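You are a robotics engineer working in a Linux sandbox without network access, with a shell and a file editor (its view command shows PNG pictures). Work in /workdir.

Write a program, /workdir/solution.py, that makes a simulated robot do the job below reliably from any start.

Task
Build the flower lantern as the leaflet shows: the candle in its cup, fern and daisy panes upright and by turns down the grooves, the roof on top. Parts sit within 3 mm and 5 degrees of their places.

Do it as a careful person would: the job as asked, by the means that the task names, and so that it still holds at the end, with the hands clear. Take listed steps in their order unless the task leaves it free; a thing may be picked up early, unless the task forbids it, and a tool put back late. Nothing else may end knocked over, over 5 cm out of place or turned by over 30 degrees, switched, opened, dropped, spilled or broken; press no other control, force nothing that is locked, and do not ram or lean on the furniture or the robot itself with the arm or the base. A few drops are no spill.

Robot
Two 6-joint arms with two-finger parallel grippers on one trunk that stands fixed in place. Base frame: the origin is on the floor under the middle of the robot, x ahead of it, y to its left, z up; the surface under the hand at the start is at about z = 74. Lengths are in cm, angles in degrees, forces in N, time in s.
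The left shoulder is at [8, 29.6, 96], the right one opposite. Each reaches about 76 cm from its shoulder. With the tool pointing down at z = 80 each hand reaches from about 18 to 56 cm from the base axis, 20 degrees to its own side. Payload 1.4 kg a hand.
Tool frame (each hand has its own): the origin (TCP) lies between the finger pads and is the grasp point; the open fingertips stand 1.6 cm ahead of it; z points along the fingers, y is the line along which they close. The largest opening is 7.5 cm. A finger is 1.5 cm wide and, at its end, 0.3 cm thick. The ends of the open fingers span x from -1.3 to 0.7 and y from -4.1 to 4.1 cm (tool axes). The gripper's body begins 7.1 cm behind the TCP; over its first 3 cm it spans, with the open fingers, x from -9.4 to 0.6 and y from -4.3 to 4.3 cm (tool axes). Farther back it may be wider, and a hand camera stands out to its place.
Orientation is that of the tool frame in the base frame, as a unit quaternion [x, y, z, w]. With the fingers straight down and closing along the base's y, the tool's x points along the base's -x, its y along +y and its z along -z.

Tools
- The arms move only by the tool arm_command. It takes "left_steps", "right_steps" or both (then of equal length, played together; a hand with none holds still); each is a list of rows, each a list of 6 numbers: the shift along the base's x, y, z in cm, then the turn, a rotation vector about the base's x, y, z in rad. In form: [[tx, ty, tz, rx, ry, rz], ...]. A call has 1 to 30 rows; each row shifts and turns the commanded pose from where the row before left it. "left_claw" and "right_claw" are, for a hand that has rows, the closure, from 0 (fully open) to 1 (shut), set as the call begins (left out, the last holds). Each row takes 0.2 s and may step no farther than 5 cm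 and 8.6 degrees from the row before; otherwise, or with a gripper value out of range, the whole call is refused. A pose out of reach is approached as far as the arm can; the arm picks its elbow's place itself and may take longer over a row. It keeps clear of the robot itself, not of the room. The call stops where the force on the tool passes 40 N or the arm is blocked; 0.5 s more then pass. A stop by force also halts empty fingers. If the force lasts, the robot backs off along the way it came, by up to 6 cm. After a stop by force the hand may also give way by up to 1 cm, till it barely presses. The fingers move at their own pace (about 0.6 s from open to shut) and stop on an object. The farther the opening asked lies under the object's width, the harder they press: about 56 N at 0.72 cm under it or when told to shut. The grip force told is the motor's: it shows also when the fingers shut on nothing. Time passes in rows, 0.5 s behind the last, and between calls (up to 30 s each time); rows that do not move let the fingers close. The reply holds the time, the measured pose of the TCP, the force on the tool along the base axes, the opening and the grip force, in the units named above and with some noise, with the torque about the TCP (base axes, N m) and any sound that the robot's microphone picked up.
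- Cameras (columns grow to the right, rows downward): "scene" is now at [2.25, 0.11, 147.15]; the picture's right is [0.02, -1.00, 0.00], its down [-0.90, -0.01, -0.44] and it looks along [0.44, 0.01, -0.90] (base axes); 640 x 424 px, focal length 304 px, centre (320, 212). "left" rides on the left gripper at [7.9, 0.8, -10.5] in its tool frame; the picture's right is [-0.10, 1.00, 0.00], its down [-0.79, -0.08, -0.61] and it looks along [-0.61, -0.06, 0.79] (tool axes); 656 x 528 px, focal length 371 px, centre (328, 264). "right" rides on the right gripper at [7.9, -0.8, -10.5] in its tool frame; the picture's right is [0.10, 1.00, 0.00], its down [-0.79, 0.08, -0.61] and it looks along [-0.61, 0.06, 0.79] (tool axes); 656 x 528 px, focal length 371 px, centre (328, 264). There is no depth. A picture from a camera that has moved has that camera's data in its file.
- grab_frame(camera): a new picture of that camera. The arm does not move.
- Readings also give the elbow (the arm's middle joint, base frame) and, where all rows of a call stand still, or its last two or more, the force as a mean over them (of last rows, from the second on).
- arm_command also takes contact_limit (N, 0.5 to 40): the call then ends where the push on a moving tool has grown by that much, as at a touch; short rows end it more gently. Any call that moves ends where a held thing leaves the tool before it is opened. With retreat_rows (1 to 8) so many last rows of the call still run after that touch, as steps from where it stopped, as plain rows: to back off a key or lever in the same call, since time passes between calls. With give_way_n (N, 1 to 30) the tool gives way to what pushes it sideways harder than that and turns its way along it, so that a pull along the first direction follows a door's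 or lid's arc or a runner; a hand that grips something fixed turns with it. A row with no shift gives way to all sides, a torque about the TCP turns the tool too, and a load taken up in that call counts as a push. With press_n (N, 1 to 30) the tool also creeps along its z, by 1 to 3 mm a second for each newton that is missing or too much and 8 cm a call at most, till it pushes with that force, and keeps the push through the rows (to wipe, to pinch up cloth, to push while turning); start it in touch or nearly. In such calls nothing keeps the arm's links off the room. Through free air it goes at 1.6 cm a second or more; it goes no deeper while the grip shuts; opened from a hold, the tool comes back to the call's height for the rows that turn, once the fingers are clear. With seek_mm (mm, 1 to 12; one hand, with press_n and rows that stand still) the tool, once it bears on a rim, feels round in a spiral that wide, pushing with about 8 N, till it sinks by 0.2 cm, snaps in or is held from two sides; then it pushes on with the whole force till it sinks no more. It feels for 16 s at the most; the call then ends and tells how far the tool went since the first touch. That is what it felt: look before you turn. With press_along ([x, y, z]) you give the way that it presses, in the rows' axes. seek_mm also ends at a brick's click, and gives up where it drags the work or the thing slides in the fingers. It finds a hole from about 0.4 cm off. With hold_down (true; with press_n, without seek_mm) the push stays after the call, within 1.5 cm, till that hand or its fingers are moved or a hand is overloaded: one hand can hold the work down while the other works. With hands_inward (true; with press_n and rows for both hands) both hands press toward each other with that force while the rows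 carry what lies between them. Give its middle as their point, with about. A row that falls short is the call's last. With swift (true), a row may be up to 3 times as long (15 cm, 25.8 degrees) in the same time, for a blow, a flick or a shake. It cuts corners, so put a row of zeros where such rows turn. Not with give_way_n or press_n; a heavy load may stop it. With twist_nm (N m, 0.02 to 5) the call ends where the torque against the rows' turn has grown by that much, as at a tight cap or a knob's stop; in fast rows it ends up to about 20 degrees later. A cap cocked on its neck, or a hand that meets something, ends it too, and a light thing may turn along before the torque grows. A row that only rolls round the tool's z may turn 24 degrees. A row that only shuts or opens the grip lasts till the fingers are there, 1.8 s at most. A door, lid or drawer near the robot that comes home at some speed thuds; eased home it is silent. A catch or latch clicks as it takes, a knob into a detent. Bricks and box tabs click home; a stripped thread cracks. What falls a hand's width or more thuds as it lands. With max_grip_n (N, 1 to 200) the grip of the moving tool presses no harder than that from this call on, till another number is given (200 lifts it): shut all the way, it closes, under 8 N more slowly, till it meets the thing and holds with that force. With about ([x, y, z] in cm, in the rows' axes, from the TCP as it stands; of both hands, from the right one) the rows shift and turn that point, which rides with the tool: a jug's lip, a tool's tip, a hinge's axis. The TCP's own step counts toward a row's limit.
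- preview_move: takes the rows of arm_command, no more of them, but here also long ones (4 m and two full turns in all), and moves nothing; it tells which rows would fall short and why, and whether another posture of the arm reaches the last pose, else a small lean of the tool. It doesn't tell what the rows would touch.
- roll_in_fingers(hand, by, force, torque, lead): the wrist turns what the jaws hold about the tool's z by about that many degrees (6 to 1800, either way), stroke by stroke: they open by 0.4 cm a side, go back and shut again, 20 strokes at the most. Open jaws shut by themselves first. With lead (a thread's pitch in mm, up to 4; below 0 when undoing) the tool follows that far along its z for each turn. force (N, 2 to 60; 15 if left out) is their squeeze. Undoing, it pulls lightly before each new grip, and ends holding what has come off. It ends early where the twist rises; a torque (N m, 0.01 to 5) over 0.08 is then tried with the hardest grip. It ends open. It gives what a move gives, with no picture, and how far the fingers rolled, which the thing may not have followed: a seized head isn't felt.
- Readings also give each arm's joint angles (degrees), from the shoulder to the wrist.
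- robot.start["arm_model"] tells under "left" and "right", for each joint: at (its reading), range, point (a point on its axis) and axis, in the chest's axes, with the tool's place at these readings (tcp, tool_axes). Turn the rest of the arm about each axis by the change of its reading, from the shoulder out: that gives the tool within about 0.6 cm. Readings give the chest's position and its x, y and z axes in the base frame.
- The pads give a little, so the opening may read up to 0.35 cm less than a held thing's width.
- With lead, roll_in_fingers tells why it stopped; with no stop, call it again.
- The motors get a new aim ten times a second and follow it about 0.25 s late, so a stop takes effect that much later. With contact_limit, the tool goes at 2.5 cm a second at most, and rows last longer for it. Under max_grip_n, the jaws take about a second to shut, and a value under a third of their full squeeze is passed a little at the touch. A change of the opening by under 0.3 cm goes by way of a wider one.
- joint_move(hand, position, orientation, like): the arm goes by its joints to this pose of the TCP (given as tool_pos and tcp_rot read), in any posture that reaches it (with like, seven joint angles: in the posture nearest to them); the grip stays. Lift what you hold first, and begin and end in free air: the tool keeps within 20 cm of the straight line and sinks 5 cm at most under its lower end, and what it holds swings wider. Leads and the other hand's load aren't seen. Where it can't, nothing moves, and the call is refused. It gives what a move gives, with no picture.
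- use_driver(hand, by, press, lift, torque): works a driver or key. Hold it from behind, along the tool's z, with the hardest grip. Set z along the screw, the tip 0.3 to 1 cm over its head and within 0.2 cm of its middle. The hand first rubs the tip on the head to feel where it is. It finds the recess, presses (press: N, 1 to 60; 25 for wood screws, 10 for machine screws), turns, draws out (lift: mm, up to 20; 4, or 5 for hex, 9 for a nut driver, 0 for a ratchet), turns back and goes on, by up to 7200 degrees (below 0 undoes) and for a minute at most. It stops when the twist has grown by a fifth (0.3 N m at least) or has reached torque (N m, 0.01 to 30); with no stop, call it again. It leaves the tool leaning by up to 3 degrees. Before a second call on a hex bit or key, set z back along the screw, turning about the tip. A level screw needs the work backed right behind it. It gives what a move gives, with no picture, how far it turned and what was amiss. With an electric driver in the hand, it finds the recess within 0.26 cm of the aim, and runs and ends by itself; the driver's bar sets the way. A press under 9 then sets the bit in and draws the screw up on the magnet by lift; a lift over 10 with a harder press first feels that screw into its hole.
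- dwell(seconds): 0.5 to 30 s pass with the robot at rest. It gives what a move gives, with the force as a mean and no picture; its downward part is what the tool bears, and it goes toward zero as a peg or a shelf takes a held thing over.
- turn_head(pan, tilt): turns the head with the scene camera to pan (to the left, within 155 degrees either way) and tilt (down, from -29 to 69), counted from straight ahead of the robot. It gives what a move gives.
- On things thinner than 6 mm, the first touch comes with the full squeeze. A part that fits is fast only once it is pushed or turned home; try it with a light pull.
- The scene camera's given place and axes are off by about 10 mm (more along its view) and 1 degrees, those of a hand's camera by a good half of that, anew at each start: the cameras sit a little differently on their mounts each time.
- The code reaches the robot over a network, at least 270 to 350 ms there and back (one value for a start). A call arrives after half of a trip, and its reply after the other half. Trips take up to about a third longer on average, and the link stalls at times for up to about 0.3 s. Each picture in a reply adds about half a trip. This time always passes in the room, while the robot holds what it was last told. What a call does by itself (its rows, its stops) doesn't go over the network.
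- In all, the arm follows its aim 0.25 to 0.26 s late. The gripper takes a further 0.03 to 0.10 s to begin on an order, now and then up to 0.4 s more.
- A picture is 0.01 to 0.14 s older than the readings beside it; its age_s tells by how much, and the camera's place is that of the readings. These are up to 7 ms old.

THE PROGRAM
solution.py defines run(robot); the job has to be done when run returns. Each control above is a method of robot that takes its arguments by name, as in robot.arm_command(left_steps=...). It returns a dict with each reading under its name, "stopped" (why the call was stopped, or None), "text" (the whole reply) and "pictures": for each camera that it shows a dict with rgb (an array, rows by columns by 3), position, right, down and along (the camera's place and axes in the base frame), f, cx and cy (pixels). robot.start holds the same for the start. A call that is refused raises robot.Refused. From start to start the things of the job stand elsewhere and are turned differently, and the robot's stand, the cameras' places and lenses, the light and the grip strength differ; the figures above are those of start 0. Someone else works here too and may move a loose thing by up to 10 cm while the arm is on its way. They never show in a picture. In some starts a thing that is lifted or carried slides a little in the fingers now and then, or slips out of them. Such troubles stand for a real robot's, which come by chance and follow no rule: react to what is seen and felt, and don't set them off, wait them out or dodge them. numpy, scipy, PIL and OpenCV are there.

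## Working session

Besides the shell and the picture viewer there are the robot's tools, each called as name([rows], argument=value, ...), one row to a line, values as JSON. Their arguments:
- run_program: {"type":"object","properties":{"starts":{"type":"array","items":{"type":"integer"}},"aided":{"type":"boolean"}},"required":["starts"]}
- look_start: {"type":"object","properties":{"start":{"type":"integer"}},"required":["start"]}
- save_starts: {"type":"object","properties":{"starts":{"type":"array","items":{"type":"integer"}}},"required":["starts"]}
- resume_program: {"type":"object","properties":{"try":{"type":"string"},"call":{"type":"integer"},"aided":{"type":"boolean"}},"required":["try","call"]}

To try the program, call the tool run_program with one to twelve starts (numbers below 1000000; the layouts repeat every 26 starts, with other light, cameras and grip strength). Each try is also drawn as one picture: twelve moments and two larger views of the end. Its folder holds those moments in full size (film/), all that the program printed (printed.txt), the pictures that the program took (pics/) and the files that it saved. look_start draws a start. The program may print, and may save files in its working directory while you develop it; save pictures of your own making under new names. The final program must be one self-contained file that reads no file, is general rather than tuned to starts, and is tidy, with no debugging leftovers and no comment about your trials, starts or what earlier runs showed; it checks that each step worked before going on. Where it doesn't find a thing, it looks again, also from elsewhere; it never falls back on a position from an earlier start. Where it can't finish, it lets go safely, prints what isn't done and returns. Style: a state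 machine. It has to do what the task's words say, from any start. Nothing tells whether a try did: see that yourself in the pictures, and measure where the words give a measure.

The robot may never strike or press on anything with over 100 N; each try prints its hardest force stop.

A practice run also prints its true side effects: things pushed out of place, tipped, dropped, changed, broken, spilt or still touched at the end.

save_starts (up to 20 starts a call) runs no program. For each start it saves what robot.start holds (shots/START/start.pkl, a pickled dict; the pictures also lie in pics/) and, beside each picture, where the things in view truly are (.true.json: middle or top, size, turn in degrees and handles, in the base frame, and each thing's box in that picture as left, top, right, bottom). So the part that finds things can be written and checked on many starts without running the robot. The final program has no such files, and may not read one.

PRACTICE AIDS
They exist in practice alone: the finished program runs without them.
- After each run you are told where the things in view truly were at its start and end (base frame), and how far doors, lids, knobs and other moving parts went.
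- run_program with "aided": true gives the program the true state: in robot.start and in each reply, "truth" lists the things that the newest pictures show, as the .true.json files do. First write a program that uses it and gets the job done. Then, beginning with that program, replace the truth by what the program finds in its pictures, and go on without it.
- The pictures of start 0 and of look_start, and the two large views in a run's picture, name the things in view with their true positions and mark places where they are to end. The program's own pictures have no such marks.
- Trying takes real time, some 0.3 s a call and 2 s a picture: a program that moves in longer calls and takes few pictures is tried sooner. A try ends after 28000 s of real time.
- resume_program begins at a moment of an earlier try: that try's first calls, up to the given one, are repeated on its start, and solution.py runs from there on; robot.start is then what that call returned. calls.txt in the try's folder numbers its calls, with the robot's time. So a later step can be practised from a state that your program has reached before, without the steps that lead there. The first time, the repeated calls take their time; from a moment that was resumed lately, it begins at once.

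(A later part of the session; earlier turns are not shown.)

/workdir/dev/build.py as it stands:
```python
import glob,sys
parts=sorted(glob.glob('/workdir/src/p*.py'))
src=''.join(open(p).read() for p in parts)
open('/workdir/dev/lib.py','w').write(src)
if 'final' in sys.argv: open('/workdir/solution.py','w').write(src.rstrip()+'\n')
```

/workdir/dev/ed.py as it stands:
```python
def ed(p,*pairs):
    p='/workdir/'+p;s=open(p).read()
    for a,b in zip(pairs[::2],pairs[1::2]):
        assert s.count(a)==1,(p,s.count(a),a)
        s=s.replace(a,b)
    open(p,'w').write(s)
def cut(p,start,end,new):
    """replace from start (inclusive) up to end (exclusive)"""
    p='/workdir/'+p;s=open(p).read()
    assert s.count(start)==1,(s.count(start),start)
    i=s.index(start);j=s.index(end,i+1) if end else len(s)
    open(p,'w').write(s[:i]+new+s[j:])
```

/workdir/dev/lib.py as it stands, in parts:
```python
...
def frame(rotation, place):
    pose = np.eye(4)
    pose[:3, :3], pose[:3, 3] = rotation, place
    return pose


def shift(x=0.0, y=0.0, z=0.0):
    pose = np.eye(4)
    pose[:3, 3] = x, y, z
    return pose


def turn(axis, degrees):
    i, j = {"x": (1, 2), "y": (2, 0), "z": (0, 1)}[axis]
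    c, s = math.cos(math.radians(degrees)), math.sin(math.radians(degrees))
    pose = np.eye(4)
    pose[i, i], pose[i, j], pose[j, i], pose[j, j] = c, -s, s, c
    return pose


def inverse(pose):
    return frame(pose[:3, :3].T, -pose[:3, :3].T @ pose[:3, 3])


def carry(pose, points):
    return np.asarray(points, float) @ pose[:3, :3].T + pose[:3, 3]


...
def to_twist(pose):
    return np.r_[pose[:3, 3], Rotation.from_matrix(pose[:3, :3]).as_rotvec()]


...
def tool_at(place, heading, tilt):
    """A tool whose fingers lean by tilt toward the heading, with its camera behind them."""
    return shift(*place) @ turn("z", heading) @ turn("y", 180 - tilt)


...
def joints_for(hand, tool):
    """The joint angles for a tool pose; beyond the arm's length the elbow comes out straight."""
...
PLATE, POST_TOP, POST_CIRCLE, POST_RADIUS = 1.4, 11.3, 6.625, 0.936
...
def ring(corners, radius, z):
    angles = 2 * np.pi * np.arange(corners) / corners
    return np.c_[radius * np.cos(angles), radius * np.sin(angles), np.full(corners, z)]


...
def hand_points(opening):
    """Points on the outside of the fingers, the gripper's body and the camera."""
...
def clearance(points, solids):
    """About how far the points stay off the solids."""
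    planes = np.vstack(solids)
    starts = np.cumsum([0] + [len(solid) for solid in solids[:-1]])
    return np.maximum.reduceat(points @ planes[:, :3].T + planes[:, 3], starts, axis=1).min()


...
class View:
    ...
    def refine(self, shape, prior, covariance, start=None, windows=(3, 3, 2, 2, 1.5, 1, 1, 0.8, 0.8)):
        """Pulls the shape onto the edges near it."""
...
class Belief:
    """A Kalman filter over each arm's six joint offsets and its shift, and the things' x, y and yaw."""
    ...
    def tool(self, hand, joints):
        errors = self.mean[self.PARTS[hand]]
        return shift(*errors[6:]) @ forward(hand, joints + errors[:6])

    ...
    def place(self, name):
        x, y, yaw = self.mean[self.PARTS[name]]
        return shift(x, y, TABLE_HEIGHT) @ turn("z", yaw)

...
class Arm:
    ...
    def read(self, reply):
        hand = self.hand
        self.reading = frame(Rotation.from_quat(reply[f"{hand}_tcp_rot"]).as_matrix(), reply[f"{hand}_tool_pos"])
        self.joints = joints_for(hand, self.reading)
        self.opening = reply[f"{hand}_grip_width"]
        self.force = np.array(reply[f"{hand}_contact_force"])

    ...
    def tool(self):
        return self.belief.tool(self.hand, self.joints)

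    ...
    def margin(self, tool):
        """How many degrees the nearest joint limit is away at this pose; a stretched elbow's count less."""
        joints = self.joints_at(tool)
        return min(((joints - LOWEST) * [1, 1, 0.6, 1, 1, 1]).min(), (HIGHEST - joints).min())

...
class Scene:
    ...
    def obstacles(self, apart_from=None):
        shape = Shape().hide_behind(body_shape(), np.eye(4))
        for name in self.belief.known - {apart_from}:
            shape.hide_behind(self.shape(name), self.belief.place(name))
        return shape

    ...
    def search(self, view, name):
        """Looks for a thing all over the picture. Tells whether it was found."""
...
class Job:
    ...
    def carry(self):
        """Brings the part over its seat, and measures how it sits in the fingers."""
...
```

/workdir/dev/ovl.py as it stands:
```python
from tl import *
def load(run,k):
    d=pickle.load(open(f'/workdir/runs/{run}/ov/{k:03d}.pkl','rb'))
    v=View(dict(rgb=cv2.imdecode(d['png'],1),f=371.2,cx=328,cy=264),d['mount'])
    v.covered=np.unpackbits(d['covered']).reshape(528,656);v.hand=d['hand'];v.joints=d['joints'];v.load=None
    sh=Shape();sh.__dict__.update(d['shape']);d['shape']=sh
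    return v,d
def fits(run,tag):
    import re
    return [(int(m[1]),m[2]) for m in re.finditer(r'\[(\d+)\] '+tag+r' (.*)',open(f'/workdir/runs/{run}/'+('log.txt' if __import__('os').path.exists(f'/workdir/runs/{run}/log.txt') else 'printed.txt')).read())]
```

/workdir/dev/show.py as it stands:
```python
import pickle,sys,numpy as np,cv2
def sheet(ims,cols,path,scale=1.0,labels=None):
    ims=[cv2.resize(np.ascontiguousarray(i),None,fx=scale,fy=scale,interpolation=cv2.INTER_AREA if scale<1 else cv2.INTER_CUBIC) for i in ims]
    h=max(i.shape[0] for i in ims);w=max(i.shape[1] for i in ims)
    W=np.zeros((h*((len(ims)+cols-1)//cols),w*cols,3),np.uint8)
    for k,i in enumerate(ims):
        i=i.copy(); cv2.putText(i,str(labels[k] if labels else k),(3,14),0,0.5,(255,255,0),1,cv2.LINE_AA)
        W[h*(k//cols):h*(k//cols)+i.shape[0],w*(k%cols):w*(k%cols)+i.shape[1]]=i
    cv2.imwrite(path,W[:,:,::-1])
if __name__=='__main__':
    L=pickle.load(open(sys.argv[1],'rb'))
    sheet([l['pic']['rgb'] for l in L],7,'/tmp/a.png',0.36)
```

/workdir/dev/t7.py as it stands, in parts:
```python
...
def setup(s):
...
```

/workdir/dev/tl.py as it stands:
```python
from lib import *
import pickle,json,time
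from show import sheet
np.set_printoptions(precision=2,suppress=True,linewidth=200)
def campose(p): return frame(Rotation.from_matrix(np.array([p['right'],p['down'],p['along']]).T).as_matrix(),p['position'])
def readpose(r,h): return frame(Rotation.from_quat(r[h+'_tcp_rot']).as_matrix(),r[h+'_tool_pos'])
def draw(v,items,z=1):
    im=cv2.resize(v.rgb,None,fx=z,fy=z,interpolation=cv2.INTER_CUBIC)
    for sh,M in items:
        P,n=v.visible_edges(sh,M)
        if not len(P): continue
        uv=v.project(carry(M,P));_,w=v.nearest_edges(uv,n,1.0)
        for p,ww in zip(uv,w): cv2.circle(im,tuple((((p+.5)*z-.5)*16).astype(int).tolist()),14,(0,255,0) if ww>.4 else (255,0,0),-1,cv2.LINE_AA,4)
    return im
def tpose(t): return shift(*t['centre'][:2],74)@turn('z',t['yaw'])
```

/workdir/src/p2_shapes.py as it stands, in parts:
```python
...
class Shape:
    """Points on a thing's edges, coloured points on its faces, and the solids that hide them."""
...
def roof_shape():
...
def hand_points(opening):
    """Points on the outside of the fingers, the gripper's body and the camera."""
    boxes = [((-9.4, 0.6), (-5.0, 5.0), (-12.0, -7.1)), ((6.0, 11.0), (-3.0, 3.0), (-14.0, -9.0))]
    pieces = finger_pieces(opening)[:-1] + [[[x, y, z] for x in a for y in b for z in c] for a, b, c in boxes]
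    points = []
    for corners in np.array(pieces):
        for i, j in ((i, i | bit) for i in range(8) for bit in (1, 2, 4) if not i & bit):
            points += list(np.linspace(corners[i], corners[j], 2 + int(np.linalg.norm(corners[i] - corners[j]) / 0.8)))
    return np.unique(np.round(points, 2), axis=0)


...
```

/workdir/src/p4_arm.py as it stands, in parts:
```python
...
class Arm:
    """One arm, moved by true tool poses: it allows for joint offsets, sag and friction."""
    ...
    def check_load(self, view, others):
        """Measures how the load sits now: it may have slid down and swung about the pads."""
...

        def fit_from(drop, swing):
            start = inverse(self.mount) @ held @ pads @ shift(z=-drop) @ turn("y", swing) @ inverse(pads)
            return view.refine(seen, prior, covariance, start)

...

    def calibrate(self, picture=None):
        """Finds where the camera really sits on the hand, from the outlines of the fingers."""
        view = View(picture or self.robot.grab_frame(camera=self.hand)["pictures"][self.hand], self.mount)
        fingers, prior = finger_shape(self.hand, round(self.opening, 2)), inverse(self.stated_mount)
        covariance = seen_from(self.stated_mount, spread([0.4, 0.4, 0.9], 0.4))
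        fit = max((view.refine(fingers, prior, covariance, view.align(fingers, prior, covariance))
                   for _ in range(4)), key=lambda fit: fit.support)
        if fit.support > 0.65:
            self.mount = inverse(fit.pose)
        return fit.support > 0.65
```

View /tmp/a.png

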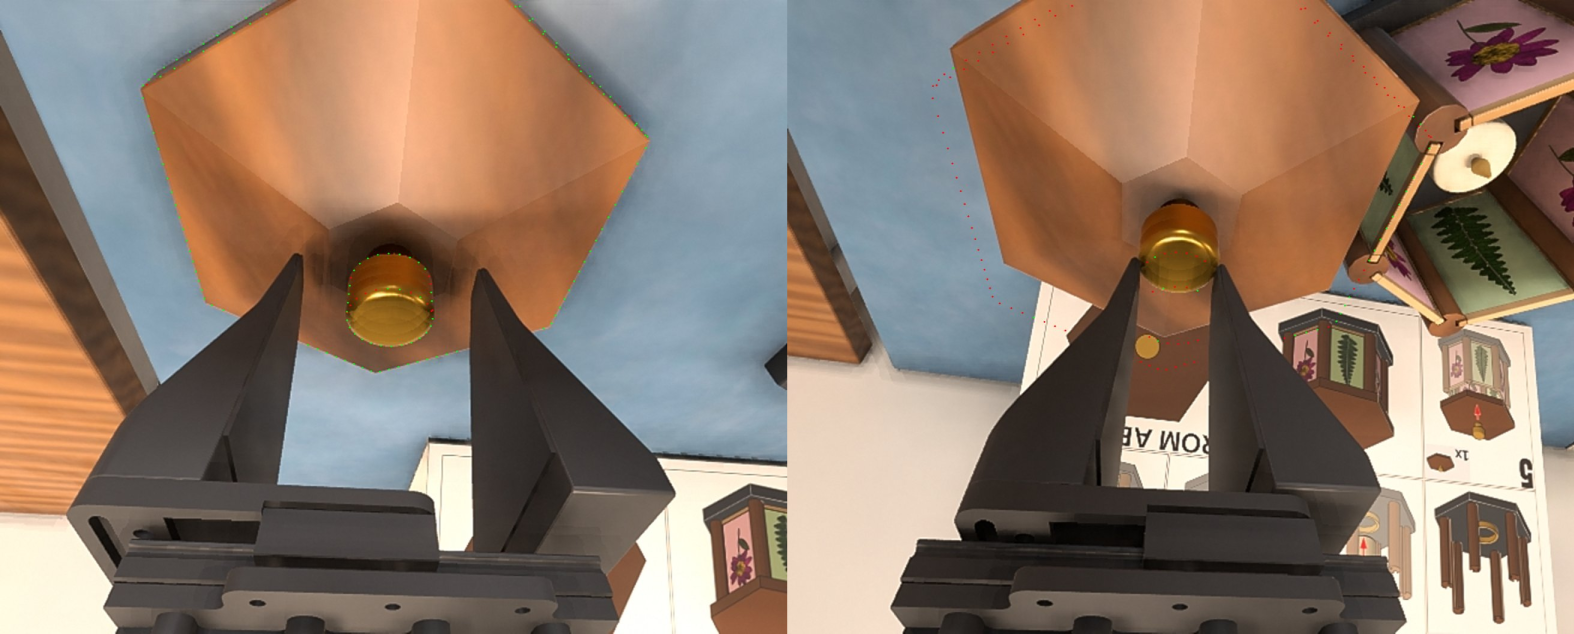

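```bash
cd /workdir/runs; for r in 011_* 012_* 013_* 014_* 015_* 016_* 017_* 018_*; do f=$r/log.txt; [ -f $f ] || f=$r/printed.txt; n=$(grep -c -E "check_load|take " $f); echo "$r n=$n $(grep -c 'left the tool' $f)"; grep -E "check_load" $f | awk '{s=substr($4,2)+0; x=$7;y=$8;z=$9;b=$11; if (s<0.6|| x*x>4 || z*z>4 || b*b>2) print "     ",$0}'; done 2>/dev/null | cut -c1-120 | head -90
```

```text
011_start0 n=0 0
011_start1 n=11 0
        [35] check_load l  s0.82 t0.00 n125 2.8 -0.1 0.6 -0.1 -1.5 0.1
        [39] check_load l  s0.83 t0.00 n126 -2.1 0.0 0.6 0.0 1.0 -0.1
011_start10 n=42 0
        [42] check_load l  s0.69 t0.00 n124 2.1 -0.1 0.8 -0.1 -1.3 0.1
        [84] check_load l  s0.72 t0.00 n123 -2.0 0.7 -2.1 0.4 0.3 -0.2
        [86] check_load l  s0.74 t0.00 n123 -2.3 0.2 0.6 0.1 1.1 -0.1
        [106] check_load l  s0.70 t0.00 n118 3.5 -0.2 -0.9 0.1 -1.3 0.2
011_start11 n=0 0
011_start12 n=0 0
011_start2 n=37 0
        [39] check_load l  s0.79 t0.00 n118 2.7 -1.0 -1.3 -0.4 -0.7 -0.8
        [43] check_load l  s0.79 t0.00 n99 -3.6 0.1 1.7 -0.0 1.1 0.3
        [59] check_load l  s0.85 t0.00 n103 -3.8 0.1 1.4 0.1 1.4 -0.1
        [67] check_load l  s0.83 t0.00 n115 2.2 -0.2 -0.9 -0.0 -0.6 -0.3
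        [69] check_load l  s0.79 t0.00 n118 -3.5 0.1 1.2 -0.0 1.6 0.3
        [75] check_load l  s0.77 t0.00 n117 6.1 -0.1 0.2 -0.1 -3.3 0.4
        [79] check_load l  s0.81 t0.00 n119 -2.8 0.1 1.3 0.1 0.8 -0.3
        [81] check_load l  s0.78 t0.00 n120 -2.9 0.0 1.3 -0.0 0.8 -0.1
        [83] check_load l  s0.75 t0.00 n118 5.5 -0.1 -2.4 -0.0 -1.5 0.3
        [85] check_load l  s0.79 t0.00 n119 -3.3 0.0 1.1 -0.0 1.6 -0.0
        [87] check_load l  s0.80 t0.00 n117 4.8 -0.1 0.8 -0.1 -3.0 0.2
        [89] check_load l  s0.80 t0.00 n118 -0.8 0.1 -2.1 0.1 1.2 -0.0
        [93] check_load l  s0.80 t0.00 n98 -2.6 0.1 1.2 0.0 0.7 -0.3
        [101] check_load l  s0.76 t0.00 n118 -3.6 0.1 -4.6 0.2 1.5 0.0
        [107] check_load l  s0.78 t0.00 n122 -2.8 0.1 1.2 0.1 1.0 -0.1
        [109] check_load l  s0.78 t0.00 n103 4.4 -0.1 -1.9 -0.0 -1.5 0.2
011_start4 n=24 0
011_start5 n=0 0
011_start6 n=44 0
        [63] check_load l  s0.86 t0.00 n101 -2.5 0.1 1.2 0.0 0.8 -0.0
        [73] check_load l  s0.81 t0.00 n118 -2.8 0.1 0.9 0.1 1.6 -0.1
        [81] check_load l  s0.80 t0.00 n117 6.4 -0.2 -2.3 -0.1 -2.7 0.2
        [85] check_load l  s0.83 t0.00 n95 -4.0 0.2 1.9 0.1 1.3 -0.2
        [97] check_load l  s0.85 t0.00 n99 -4.2 0.1 2.0 0.1 1.3 -0.3
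        [111] check_load l  s0.87 t0.00 n97 -3.3 0.0 1.6 0.0 1.0 -0.2
        [119] check_load l  s0.75 t0.00 n116 -0.1 0.6 -4.1 0.3 0.4 0.1
        [125] check_load l  s0.79 t0.00 n99 -2.9 0.1 1.3 0.1 1.0 -0.2
011_start7 n=6 0
011_start8 n=5 0
011_start9 n=49 0
        [48] check_load l  s0.76 t0.00 n115 2.4 0.2 -0.8 0.3 -0.8 -0.0
        [56] check_load l  s0.74 t0.00 n100 -2.8 0.1 1.6 -0.1 0.7 0.0
        [76] check_load l  s0.80 t0.00 n121 -0.4 -0.5 -6.1 -0.3 0.5 -0.4
        [124] check_load l  s0.81 t0.00 n120 1.0 0.1 -7.1 0.2 0.2 -0.1
        [128] check_load l  s0.79 t0.00 n102 -3.8 0.2 1.9 0.1 1.1 -0.3
012_start1 n=0 0
012_start4 n=0 0
012_start9 n=0 0
013_start4 n=0 0
013_start9 n=0 0
014_start4 n=0 0
015_start4 n=0 0
016_start4 n=0 0
016_start9 n=0 0
017_start15 n=0 0
018_start11 n=11 0
018_start15 n=0 0
018_start2 n=45 0
        [145] check_load r  s0.83 t0.81 n40 -2.6 -0.4 0.2 -0.4 -0.3 -0.0
018_start5 n=10 1
        [33] check_load l  s0.81 t0.00 n127 -0.4 -0.3 -3.2 -0.1 0.7 0.0
        [80] check_load r  s0.84 t0.00 n118 3.0 0.1 -0.9 0.1 -0.5 0.0
        [100] check_load r  s0.18 t0.61 n118 0.9 -0.1 -2.2 -0.1 0.3 -0.2
```

```bash
cd /workdir; grep -E "off enter.* (7|8|9|-?[0-6])\.[0-9] -?[0-9.]+ -?[0-9.]+ -?[0-9.]+ F|^[A-Z][a-z]|PLAN|offsets" runs/018_start2/log.txt | cut -c1-120 | head -70; cd dev;  python3 - <<'E'
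import pickle,numpy as np
from tl import *
TR=pickle.load(open(f'../runs/018_start2/trace.pkl','rb'))
for t in TR:
    if 27<=t[0]<=70:
        P=frame(Rotation.from_quat(t[4]).as_matrix(),t[3])
        b=[x for x in t[7] if 'candle' in x['name'] or 'base' in x['name']]
        if t[3][2]<83.5: print(t[0],t[1],t[2],t[3],t[5],t[6],joints_for(t[2],P).round(1),[(x['centre'],x['tilt']) for x in b])
E
```

```text
PLAN candle right key candle groove None tilt 23 margin 6.0
   off enter 3.6 -1.4 7.9 -0.4 -1.0 -0.0 F [ 0. -1.  2.] w 3.63
   off enter 3.8 -1.4 8.1 -0.4 -1.1 -0.0 F [1. 0. 0.] w 3.63
   off enter 3.4 -0.3 8.2 -0.2 -0.7 -0.2 F [-0.  1.  4.] w 3.63
   off enter 5.0 -1.1 8.5 -0.5 -1.0 0.1 F [1. 0. 1.] w 3.63
   off enter 5.9 -0.9 8.1 -0.3 -1.0 -0.1 F [1. 0. 1.] w 3.63
   off enter 2.1 -1.9 7.5 -0.4 -0.8 -0.1 F [-2. -1.  1.] w 3.63
   off enter 4.0 -0.9 7.4 -0.5 -0.8 -0.1 F [-2. -1.  3.] w 3.63
   off enter 4.7 1.4 7.5 -0.2 -0.9 0.1 F [-2. -3.  2.] w 3.63
   off enter 2.0 -1.7 7.8 -0.3 -0.6 0.1 F [-2. -1.  1.] w 3.63
   off enter 4.1 -2.6 7.8 -0.4 -0.7 -0.1 F [-2. -1.  2.] w 3.63
   off enter 3.5 -0.3 7.9 -0.4 -1.0 0.1 F [-0.  1.  1.] w 3.63
   off enter 4.0 2.0 8.0 -0.5 -0.9 -0.1 F [-0. -0.  4.] w 3.63
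   off enter 4.2 -3.8 8.1 -0.4 -0.9 0.0 F [1. 0. 2.] w 3.63
The candle does not go in.
PLAN candle left key candle groove None tilt 23 margin 6.0
   off enter 3.0 -2.6 8.0 -0.7 -0.6 -0.2 F [-1.  1.  2.] w 3.6
   off enter 1.7 -0.9 7.7 -0.4 -0.3 0.0 F [-1.  0.  2.] w 3.6
   off enter 2.6 0.1 8.1 -0.5 -0.5 -0.0 F [-1.  1.  1.] w 3.6
   off enter 2.7 -2.4 7.7 -0.3 -0.7 -0.0 F [0. 1. 2.] w 3.6
   off enter 6.1 -3.1 8.2 -0.7 -0.8 -0.1 F [ 0. -0.  1.] w 3.6
   off enter 1.3 -2.2 8.4 -0.6 -0.7 -0.1 F [-0.  0.  2.] w 3.6
   off enter 1.6 -1.2 8.0 -0.6 -0.5 0.0 F [-0. -1.  1.] w 3.6
   off enter 4.6 -1.0 8.0 -0.3 -0.7 -0.4 F [1. 1. 2.] w 3.62
   off enter 1.9 -2.9 8.2 -0.5 -0.6 0.1 F [-1.  0.  1.] w 3.62
   off enter 5.0 -3.6 7.9 -0.6 -0.6 -0.0 F [-2.  2.  2.] w 3.61
   off enter -0.1 0.9 5.6 -0.5 -0.5 0.1 F [0. 0. 0.] w 3.61
   off enter 2.4 1.2 7.9 -0.4 -0.8 0.0 F [-1.  1.  1.] w 3.61
   off enter 2.7 -4.2 8.0 -0.3 -0.7 0.2 F [-1.  2.  1.] w 3.61
The candle does not go in.
PLAN candle right key candle groove None tilt 23 margin 6.0
   off enter 4.8 -2.1 7.9 -0.4 -1.0 -0.2 F [ 0. -0.  2.] w 3.61
   off enter 3.5 -0.2 7.6 -0.4 -0.8 0.1 F [-2. -2.  2.] w 3.59
   off enter 3.4 0.5 7.6 -0.3 -0.8 -0.0 F [-0. -0.  2.] w 3.59
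   off enter 3.2 -3.4 7.5 -0.4 -0.9 -0.1 F [-2. -1.  2.] w 3.59
   off enter 4.6 0.5 7.7 -0.6 -0.7 0.2 F [-0. -2.  0.] w 3.59
   off enter 1.9 -1.8 7.6 -0.6 -1.0 -0.2 F [-0. -1.  3.] w 3.59
   off enter 3.6 -0.6 7.6 -0.5 -0.8 0.0 F [-1. -1.  2.] w 3.59
   off enter 5.6 0.4 8.1 -0.3 -0.8 0.0 F [-1. -0.  2.] w 3.59
   off enter 3.3 -3.5 7.7 -0.3 -1.0 -0.0 F [ 0. -1.  1.] w 3.59
   off enter 5.1 -2.9 7.6 -0.3 -0.8 -0.2 F [-1. -0.  2.] w 3.59
   off enter -1.8 -0.5 1.9 -0.2 -0.0 -0.2 F [-2. -1. -0.] w 3.59
PLAN base left key base groove None tilt 15 margin 6.0
PLAN rack left key 0 groove 4 tilt 5 margin 6.0
PLAN rack left key 3 groove 0 tilt 15 margin 6.0
PLAN rack left key 4 groove 2 tilt 5 margin 6.0
PLAN rack left key 1 groove 1 tilt 5 margin 6.0
PLAN rack left key 2 groove 3 tilt 5 margin 6.0
PLAN rack left key 5 groove 5 tilt 20 margin 6.0
PLAN roof right key roof groove None tilt 10 margin 6.0
   off enter 0.8 -0.1 2.8 0.0 -0.2 -0.2 F [ 0. -1.  0.] w 2.46
The lantern is built.
offsets [ 1.2  0.  -0.2 -0.6  2.6 -0.  -0.5 -0.   0.1 -0.7 -0.3  0.4  4.2  0.5  3.   0.7  0.  -0.3] setbacks 20
30 98.4 right [43.13, 4.76, 82.19] 3.63 [0.7, 1.9, -0.8] [ 42.   44.6  80.4  29.4  80.4 -24.6] [([43.0, 2.9, 79.6], 0), ([43.1, 3.1, 80.4], 0)]
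32 103.1 right [42.96, 4.71, 81.88] 3.63 [-0.8, -0.5, 0.0] [ 42.   44.8  80.8  29.1  80.2 -24.4] [([43.0, 2.9, 79.6], 0), ([42.9, 3.0, 80.1], 1)]
34 109.2 right [43.3, 4.95, 81.14] 3.63 [0.4, -0.8, 2.4] [ 42.   45.4  81.8  26.3  80.3 -24.4] [([43.0, 2.9, 79.6], 0), ([43.3, 3.3, 79.4], 1)]
40 125.3 right [43.21, 4.66, 81.87] 3.63 [-0.1, -0.8, -0.8] [ 41.9  44.9  80.7  28.8  80.4 -24.7] [([43.0, 2.9, 79.6], 0), ([43.1, 3.0, 80.1], 0)]
42 131.5 right [43.3, 4.94, 81.17] 3.63 [0.9, 0.3, 0.5] [ 42.   45.3  82.   26.1  80.4 -24.4] [([43.0, 2.9, 79.6], 0), ([43.3, 3.2, 79.4], 1)]
48 147.6 right [42.85, 4.8, 81.8] 3.63 [1.0, 0.2, -0.4] [ 42.2  44.7  81.1  28.7  80.4 -24.4] [([43.0, 2.9, 79.6], 0), ([42.8, 3.1, 80.0], 0)]
50 152.3 right [42.96, 4.77, 82.03] 3.63 [0.0, 0.6, -0.3] [ 42.2  44.7  80.6  29.3  80.6 -24.1] [([43.0, 2.9, 79.6], 0), ([42.9, 3.1, 80.2], 1)]
52 158.8 right [43.18, 4.98, 81.17] 3.63 [-0.4, 1.4, 3.8] [ 42.2  45.5  81.4  26.9  80.5 -24.1] [([43.0, 2.9, 79.6], 0), ([43.1, 3.3, 79.4], 0)]
58 174.8 right [43.28, 4.49, 81.82] 3.63 [0.0, 0.6, -0.3] [ 41.7  45.1  80.3  29.4  80.6 -24.5] [([43.0, 2.9, 79.6], 0), ([43.2, 2.8, 80.1], 1)]
60 179.7 right [43.27, 4.51, 81.86] 3.63 [0.1, -1.0, -0.4] [ 41.7  45.   80.5  29.2  80.4 -24.7] [([43.0, 2.9, 79.6], 0), ([43.2, 2.8, 80.1], 1)]
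62 184.6 right [43.09, 4.63, 81.87] 3.63 [-0.4, -1.3, 0.2] [ 42.   44.9  80.5  29.3  80.5 -24.6] [([43.0, 2.9, 79.6], 0), ([43.0, 2.9, 80.1], 1)]
64 190.9 right [43.3, 5.11, 81.19] 3.63 [1.2, 0.5, 0.6] [ 42.2  45.6  81.3  26.6  80.5 -24.4] [([43.0, 2.9, 79.6], 0), ([43.4, 3.3, 79.4], 1)]
70 206.9 right [43.17, 4.63, 81.96] 3.63 [-1.1, -1.5, -1.0] [ 41.9  45.3  79.6  30.3  80.5 -24.5] [([43.0, 2.9, 79.6], 0), ([43.1, 3.0, 80.2], 1)]
```

```bash
cd /workdir/runs; for r in 012_* 013_* 014_* 015_* 016_* 017_* 018_*; do f=$r/log.txt; [ -f $f ] || f=$r/printed.txt; echo -n "$r: "; awk '/^PLAN/{printf " %s/%s:",$2,substr($3,1,1)} /^WITHDRAW/{printf "w"} /^LOWER/{printf "L"} END{print ""}' $f; done; grep -B1 -E "^(LOWER|WITHDRAW)" 018_start11/log.txt 018_start5/log.txt -h | grep off | cut -c1-100;  grep -B1 -E "^(LOWER|WITHDRAW)" 018_start2/log.txt -h | grep off | tail -8| cut -c1-100
```

```text
012_start1: 
012_start4: 
012_start9: 
013_start4: 
013_start9: 
014_start4: 
015_start4: 
016_start4: 
016_start9: 
017_start15: 
018_start11:  candle/l: candle/r: candle/l: candle/l:L rack/l:L rack/l:L rack/l:L rack/l:L rack/l:L rack/l:wL roof/l:wwL
018_start15:  candle/r:
018_start2:  candle/r:wwwwwwwwwwwww candle/l:wwwwwwwwwwwww candle/r:wwwwwwwwwwL base/l: rack/l:wL rack/l:L rack/l:L rack/l:L rack/l:L rack/l:L roof/r:L
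018_start5:  candle/r:L rack/l:L rack/r:L rack/l:wL rack/l:L rack/l:L rack/r:L roof/r: roof/r:L roof/r:L
   off enter -0.7 0.6 2.1 -0.0 0.1 -0.1 F [-1.  1. -0.] w 3.63
   off enter -0.3 -0.3 92.3 0.0 0.1 -0.0 F [-0.  1. -0.] w 0.32
   off enter 0.6 1.0 93.7 -0.0 0.1 0.2 F [-2.  2. -1.] w 0.31
   off enter 0.8 -0.4 94.8 0.2 -0.1 0.0 F [0. 0. 1.] w 0.29
   off enter -0.0 0.9 94.8 0.3 -0.1 0.1 F [-1. -0.  0.] w 0.3
   off enter 1.0 0.3 93.5 -0.1 -0.3 0.3 F [-0.  0.  0.] w 0.32
   off enter 0.9 0.7 98.6 -0.0 -0.7 0.0 F [-1.  1.  1.] w 0.29
   off enter 0.5 0.9 92.3 0.1 -0.4 -0.1 F [-0. -0. -0.] w 0.29
   off enter 1.9 0.7 5.2 0.1 -0.9 0.1 F [-0.  0.  0.] w 2.5
   off enter 3.5 -0.7 6.9 -0.1 -0.8 0.3 F [ 1. -2.  0.] w 2.5
   off enter -1.5 1.0 1.6 -0.2 0.1 0.1 F [ 0. -0. -1.] w 2.5
   off enter -1.2 0.1 1.4 0.0 0.0 0.0 F [-1. -2.  1.] w 3.62
   off enter 0.4 -0.4 93.1 -0.1 -0.1 0.0 F [ 1. -1.  0.] w 0.31
   off enter 0.6 0.2 93.1 0.1 -0.2 -0.2 F [ 0.  1. -1.] w 0.3
   off enter 0.2 1.4 99.0 0.6 -0.4 0.1 F [ 1. -1.  1.] w 0.3
   off enter -0.7 0.2 91.5 -0.0 0.1 0.0 F [ 0. -1. -0.] w 0.3
   off enter -0.4 -0.2 90.3 -0.1 0.2 -0.1 F [ 1. -2.  1.] w 0.33
   off enter 0.6 -0.7 93.7 -0.1 -0.2 -0.2 F [ 0. -1.  0.] w 0.34
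   off enter 0.6 -0.5 93.7 -0.2 -0.3 -0.0 F [-1. -0. -0.] w 0.3
   off enter -8.7 -45.7 -0.9 -9.5 1.6 -0.8 F [ 0. -6.  0.] w 2.39
   off enter 0.8 -0.4 2.9 -0.2 -0.5 -0.1 F [ 1.  1. -2.] w 2.5
   off enter 2.4 -1.2 98.1 -0.3 -0.7 -0.2 F [ 1. -1.  1.] w 0.31
   off enter -0.4 -0.6 92.1 -0.0 0.1 -0.2 F [ 1.  0. -0.] w 0.31
   off enter 0.5 -0.9 92.8 -0.2 0.2 0.1 F [-3.  1. -2.] w 0.31
   off enter 0.4 -0.1 92.1 -0.0 -0.1 -0.1 F [ 1.  1. -1.] w 0.3
   off enter 0.3 -1.1 95.1 -0.1 -0.2 -0.1 F [ 1. -1.  1.] w 0.29
   off enter -0.1 0.0 93.9 0.3 -0.1 0.0 F [-0.  0.  0.] w 0.31
   off enter -0.2 -1.2 94.1 0.0 0.0 -0.4 F [ 2. -1.  0.] w 0.28
   off enter 0.8 -0.1 2.8 0.0 -0.2 -0.2 F [ 0. -1.  0.] w 2.46
```

```bash
cd /workdir/dev; cat t7.py; grep offsets ../runs/018_start11/log.txt ../runs/018_start15/log.txt; python3 - <<'E'
import pickle,numpy as np,re
from tl import *
for run,ks in (('018_start15',(38,39,40)),('018_start11',(40,50,51,60))):
  TR=pickle.load(open(f'../runs/{run}/trace.pkl','rb'))
  s=open(f'../runs/{run}/log.txt').read();o=np.array(re.search(r'offsets \[(.*?)\]',s,re.S)[1].split(),float)
  b=Belief();b.mean[:18]=o
  for t in TR:
    if t[0] in ks:
        P=b.tool(t[2],joints_for(t[2],frame(Rotation.from_quat(t[4]).as_matrix(),t[3])))
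        B=tpose([x for x in t[7] if 'base' in x['name']][0])
        tops=carry(inverse(P),carry(B,ring(6,POST_CIRCLE,POST_TOP)))
        print(run,t[0],tops[abs(tops[:,:2]-[-5,0]).sum(1).argmin()])
E
```

```text
from tl import *
import sys
class R: pass
def setup(s):
    r=R();r.start=pickle.load(open(f'/workdir/shots/{s}/start.pkl','rb'))
    T=[t for c in('scene','left','right') for t in json.load(open(f'/workdir/shots/{s}/pics/000_{c}.true.json'))['things']]
    g=lambda n:([t for t in T if t['name']==n]+[None])[0]
    sc=Scene();B=sc.belief;arms={h:Arm(r,h,B) for h in SIDE};pl=Planner(sc,arms)
    P=list({tuple(t['centre']):t for t in T if t['name'].endswith('pane')}.values())
    rk=g('pane stand') or dict(centre=np.mean([p['centre'] for p in P],0),yaw=P[0]['yaw'])
    for n,t in(('base',g('lantern base')),('rack',rk),('candle',g('battery candle')),('roof',g('lantern roof'))): B.put(n,tpose(t))
    sc.kinds=[FERN if min(P,key=lambda p:np.hypot(*(p['centre'][:2]-(B.place('rack')@k)[:2,3])))['name'][0]=='f' else DAISY for k in POCKETS]
    return sc,arms,pl
d=lambda p:f"{p.arm.hand[0]}{math.degrees(math.atan2(math.hypot(*p.grip[:2,2])*np.sign(p.grip[0,2]+1e-3*(p.part is not PANE)*99),-p.grip[2,2])):.0f}/{p.margin:.0f}/{p.merit:.0f}"
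if __name__=='__main__':
  for s in range(int(sys.argv[1]),26,2):
    sc,arms,pl=setup(s);B=sc.belief;t0=time.time()
    S=pl.schedule(B.place('base'),pl.all_pickups())
    line=f'{s:2d} c{B.place("candle")[:2,3]} h{heading_of(-(B.place("candle")@S[0].pickup@S[0].grip)[:3,0]):.0f} '+d(S[0]);line+=' ASIDE '+d(pl.candle_move()) if S[0].margin<3 else '';B.known.discard('candle');sc.seated['candle']=None;sc.rests['candle']='base',S[0].seat
    G=pl.all_pickups();S=pl.schedule(B.place('base'),G);e=min(p.margin for p in S);line+=f' e{e:.0f}'
    if e<SAFE:
        m=pl.base_move(G)
        if m is None: line+=' NOMOVE'
        else:
            goal=shift(z=74)@m.seat@inverse(m.pickup)
            line+=f" move {m.arm.hand[0]} {(goal-B.place('base'))[:2,3]} {heading_of((inverse(B.place('base'))@goal)[:3,0]):.0f}";B.put('base',goal);S=pl.schedule(goal,G)
    print(line,*map(d,S),f'{time.time()-t0:.0f}s',flush=True)
../runs/018_start11/log.txt:offsets [ 0.1  0.8 -0.2 -4.3 -0.8 -2.4 -0.7 -0.3  0.5 -0.8  0.8  0.1  1.1  1.5 -7.9  0.7  0.4  0.1] setbacks 9
../runs/018_start15/log.txt:offsets [-0.3  0.3 -0.3  1.  -0.  -1.1  0.1 -0.1  0.1  0.3  0.2 -0.6  0.5  1.1 -0.2 -0.2  0.1  0. ] setbacks 34
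018_start15 38 [-6.58 -0.32 -6.08]
018_start15 39 [-6.59 -0.22 -6.08]
018_start15 40 [-6.7  -0.37 -6.  ]
018_start11 40 [-5.03  0.33 -6.05]
018_start11 50 [-4.84  0.52 -6.25]
018_start11 51 [-4.81  0.49 -6.25]
018_start11 60 [-4.88  0.6  -6.08]
```

```bash
cd /workdir/dev; python3 - <<'E'
from ed import *
ed('src/p2_shapes.py',
"""(-12.0, -7.1)), ((6.0""","""(-12.0, -6.0)), ((6.0""",
"""    points = []
    for corners in np.array(pieces):""","""    points = [[x + y / 8, y, -6.0] for x in np.arange(-8.8, 0.1, 1.1) for y in np.arange(-4.4, 4.5, 1.1)]
    for corners in np.array(pieces):""")
cut('src/p4_arm.py',"        def fit_from(drop, swing):","    def calibrate(",'''        def fit_from(drop, swing, width=1.0):
            start = inverse(self.mount) @ held @ pads @ shift(z=-drop) @ turn("y", swing) @ inverse(pads)
            return view.refine(seen, prior, width ** 2 * covariance, start)

        def score(fit):
            slide = to_twist(inverse(held @ pads) @ self.mount @ fit.pose @ pads)
            return fit.support - 0.015 * min(5.0, np.linalg.norm(slide / [0.15, 0.1, 0.4, 0.02, 0.03, 0.02]))

        fits = [fit_from(drop, swing) for drop in (0, 0.3, 0.6, 0.9, 1.2) for swing in (0, -2.5, 2.5, -5, 5)]
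        if max(fit.support for fit in fits) < 0.68:
            fits += [fit_from(drop, swing, 3) for drop in np.arange(-0.6, 2.8, 0.3) for swing in range(-12, 13, 4)]
        fit = max(fits, key=score)
        if fit.support > 0.55:
            self.load = view.load = shape, self.mount @ fit.pose
        return fit.support > 0.55

    @property
    def slide(self):
        """How far the load has slid toward the fingertips."""
        return (inverse(self.load[1]) - inverse(self.gripped))[2, 3]

''')
E
cat > /tmp/t.py <<'E'
import sys;sys.path.insert(0,'/workdir/dev')
from ovl import *
class R: pass
r=R();r.start=pickle.load(open('/workdir/shots/5/start.pkl','rb'))
v,d=load('018_start5',100)
a=Arm(r,'right',Belief());a.mount=d['mount'];a.joints=d['joints'];a.gripped=d['cov'];a.load=(roof_shape(),a.gripped)
t=time.time();print(a.check_load(v,Shape()),time.time()-t,to_twist(inverse(a.gripped)@a.load[1]),a.slide)
E
python3 build.py; export OMP_NUM_THREADS=1 OPENBLAS_NUM_THREADS=1; python3 /tmp/t.py; (python3 t7.py 0 > /tmp/t70.txt &  python3 t7.py 1 > /tmp/t71.txt; wait); sort -n /tmp/t70.txt /tmp/t71.txt
```

```text
True 3.3732714653015137 [-0.37  0.01 -2.02  0.   -0.   -0.  ] 2.019886947909507
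 0 c[26.2 -2.6] h68 r23/6/19 e6 l5/6/17 l25/6/16 l15/6/17 r25/6/17 l5/6/17 l10/6/18 r10/6/18 5s
 1 c[ 27.9 -14.5] h-59 l23/6/19 e6 l5/6/17 l15/6/17 l15/6/17 r20/6/17 l5/6/18 l5/6/18 r10/6/18 5s
 2 c[29.5 -8.1] h-57 l23/6/19 e-9 move l [-1.5  1.5] -12 l5/6/18 l25/6/16 l10/6/18 l10/6/18 l5/6/18 l25/6/16 r15/6/17 11s
 3 c[23.1 11.4] h-86 l23/6/18 e6 l5/6/18 l5/6/18 l10/6/17 l5/6/17 l10/6/18 l5/6/18 r15/6/17 5s
 4 c[24.1 -4.3] h89 r23/6/19 e6 l5/6/18 l5/6/18 l5/6/18 l5/6/17 l5/6/18 l5/6/18 r15/6/17 4s
 5 c[ 32.8 -25.7] h24 r23/6/19 e6 l10/6/18 r10/6/18 l20/6/17 r5/6/18 l10/6/18 l20/6/17 r10/6/18 4s
 6 c[ 30.6 -15.4] h-65 l23/6/19 e6 l5/6/18 l5/6/17 l10/6/17 l5/6/18 l5/6/18 l25/6/15 r15/6/17 4s
 7 c[ 31.8 -17.5] h-67 l23/6/19 e-9 move l [-4.5  6. ] -12 l5/6/18 l25/6/16 l5/6/18 l20/6/17 l5/6/18 l10/6/18 r10/6/18 30s
 8 c[30.5 -1.4] h-63 l23/6/19 e-9 move l [-3.   1.5] -0 l5/6/17 l20/6/16 l10/6/18 l5/6/18 l5/6/17 l25/6/15 r15/6/17 9s
 9 c[ 25.5 -19.9] h-76 l23/6/19 e-9 move l [-3.   1.5] -0 l5/6/17 l25/6/16 l15/6/17 r20/6/17 l5/6/18 l10/6/18 r10/6/18 6s
10 c[35.  -4.1] h-46 l23/6/19 e-9 move l [-3.   1.5] -0 l5/6/17 l10/6/18 l25/6/15 l5/6/17 l10/6/18 l25/6/15 r25/6/17 10s
11 c[22.5  7. ] h-161 l29/1/11 ASIDE l-15/-1/0 e6 l5/6/18 l5/6/18 l5/6/18 l5/6/18 l5/6/18 l5/6/18 l10/6/18 5s
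12 c[ 24.9 -12. ] h-74 l23/6/19 e4 l5/6/17 r25/4/15 l15/6/17 r20/6/17 l5/6/17 l15/6/17 r10/6/18 3s
13 c[34.4 -0.9] h-55 l23/6/19 e-9 move r [-4.5  3. ] 24 l5/6/17 l25/6/16 l25/6/16 r25/6/16 l10/6/18 l10/6/18 r10/6/18 20s
14 c[ 24.1 -24.2] h80 r23/6/18 e6 r10/6/18 l10/6/18 l10/6/18 r5/6/18 r15/6/18 r5/6/18 r10/6/18 3s
15 c[ 20.5 -28.4] h39 r29/0/11 ASIDE r-15/6/7 e6 r15/6/17 r10/6/18 l5/6/17 r10/6/18 l10/6/18 l10/6/18 r10/6/18 2s
16 c[ 24.5 -13.7] h-85 l23/6/19 e3 move l [0. 0.] -12 l5/6/18 l5/6/18 l15/6/17 l5/6/17 l5/6/18 l10/6/17 r10/6/18 9s
17 c[ 28.8 -13.4] h-66 l23/6/19 e4 l5/6/17 l10/6/18 l5/6/18 l5/6/18 l5/6/18 l25/4/13 r10/6/18 4s
18 c[ 27.9 -26.7] h61 r23/6/18 e6 r15/6/18 r10/6/18 l15/6/17 r10/6/18 l5/6/18 l10/6/18 r10/6/18 4s
19 c[ 20.5 -25.6] h48 r29/1/12 ASIDE r-15/6/7 e6 r10/6/18 r5/6/18 l15/6/17 r5/6/18 r10/6/18 r5/6/18 r10/6/18 4s
20 c[ 36.4 -18.8] h24 r23/6/19 e-10 move r [-7.5  4.5] -24 l5/6/18 l25/6/16 l10/6/18 l10/6/18 l5/6/17 l25/6/16 r10/6/18 25s
21 c[25.5 -8.6] h79 r23/6/19 e6 l5/6/18 l5/6/17 l5/6/18 l5/6/18 l5/6/18 l5/6/18 r10/6/18 3s
22 c[ 33.7 -23.6] h11 r23/6/19 e6 l5/6/17 r20/6/17 l20/6/17 r10/6/18 l10/6/18 l10/6/18 r10/6/18 2s
23 c[ 49.4 -21. ] h15 r23/6/19 e0 move l [-1.5  0. ] -0 r25/6/16 l25/6/17 l15/6/17 r10/6/18 l15/6/17 l25/6/17 r35/6/16 2s
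24 c[25.3  0.7] h78 r23/6/19 e6 l5/6/18 l5/6/17 l20/6/16 l5/6/17 l5/6/18 l15/6/17 r20/6/17 3s
25 c[28.2 -9.3] h132 r23/6/18 e6 r15/6/17 r10/6/18 l25/6/16 r10/6/18 l15/6/17 l15/6/17 r10/6/18 3s
```

```bash
cd /workdir/dev; cat > /tmp/t.py <<'E'
import sys;sys.path.insert(0,'/workdir/dev')
from t7 import *
for s in (11,15,19):
  sc,arms,pl=setup(s);B=sc.belief;solids=sc.obstacles().solids
  print(s,B.place('base')[:2,3],B.place('candle')[:2,3])
  for op in (6.2,5.4):
    out=[]
    for arm in arms.values():
      for tilt in (-15,-10,0,10,20,23,26,29,35):
        for h in range(-180,180,15):
          tool=tool_at(B.place('candle')[:3,3]+[0,0,4.1],h,tilt)
          m=min(arm.margin(tool),arm.margin(shift(z=7.6)@tool));c=clearance(carry(tool,hand_points(op)),solids)
          if m>1 and c>0.15: out.append(f'{arm.hand[0]}{tilt}@{h}:{m:.0f}/{c:.1f}')
    print(op,len(out),*out[:40])
E
python3 /tmp/t.py
```

```text
11 [34.9  8.9] [22.5  7. ]
6.2 3 r-10@90:9/0.3 r29@165:11/0.2 r35@150:25/0.2
5.4 18 l-15@-90:25/0.3 l-10@-90:30/0.3 l0@-90:39/0.3 l10@-90:45/0.3 l20@-90:36/0.3 l23@-90:34/0.3 l26@-90:31/0.3 l29@-90:29/0.4 r-10@90:9/0.6 r0@90:25/0.4 r10@90:35/0.3 r20@90:43/0.3 r23@90:45/0.3 r26@90:47/0.3 r29@90:49/0.3 r29@165:11/0.2 r35@90:51/0.3 r35@150:25/0.2
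15 [35.3 -7.2] [ 20.5 -28.4]
6.2 5 r-15@-45:29/0.5 r-15@-30:32/0.6 r-15@45:32/0.5 r-10@-45:26/0.2 r-10@45:28/0.2
5.4 5 r-15@-45:29/0.8 r-15@-30:32/0.6 r-15@45:32/0.8 r-10@-45:26/0.5 r-10@45:28/0.5
19 [ 28.4 -12.2] [ 20.5 -25.6]
6.2 6 r-15@-45:28/0.5 r-15@-30:32/1.0 r-15@-15:33/0.7 r-15@0:32/0.3 r-10@-45:25/0.2 r-10@-30:28/0.7
5.4 6 r-15@-45:28/0.8 r-15@-30:32/0.8 r-15@-15:33/0.7 r-15@0:32/0.3 r-10@-45:25/0.5 r-10@-30:28/0.7
```

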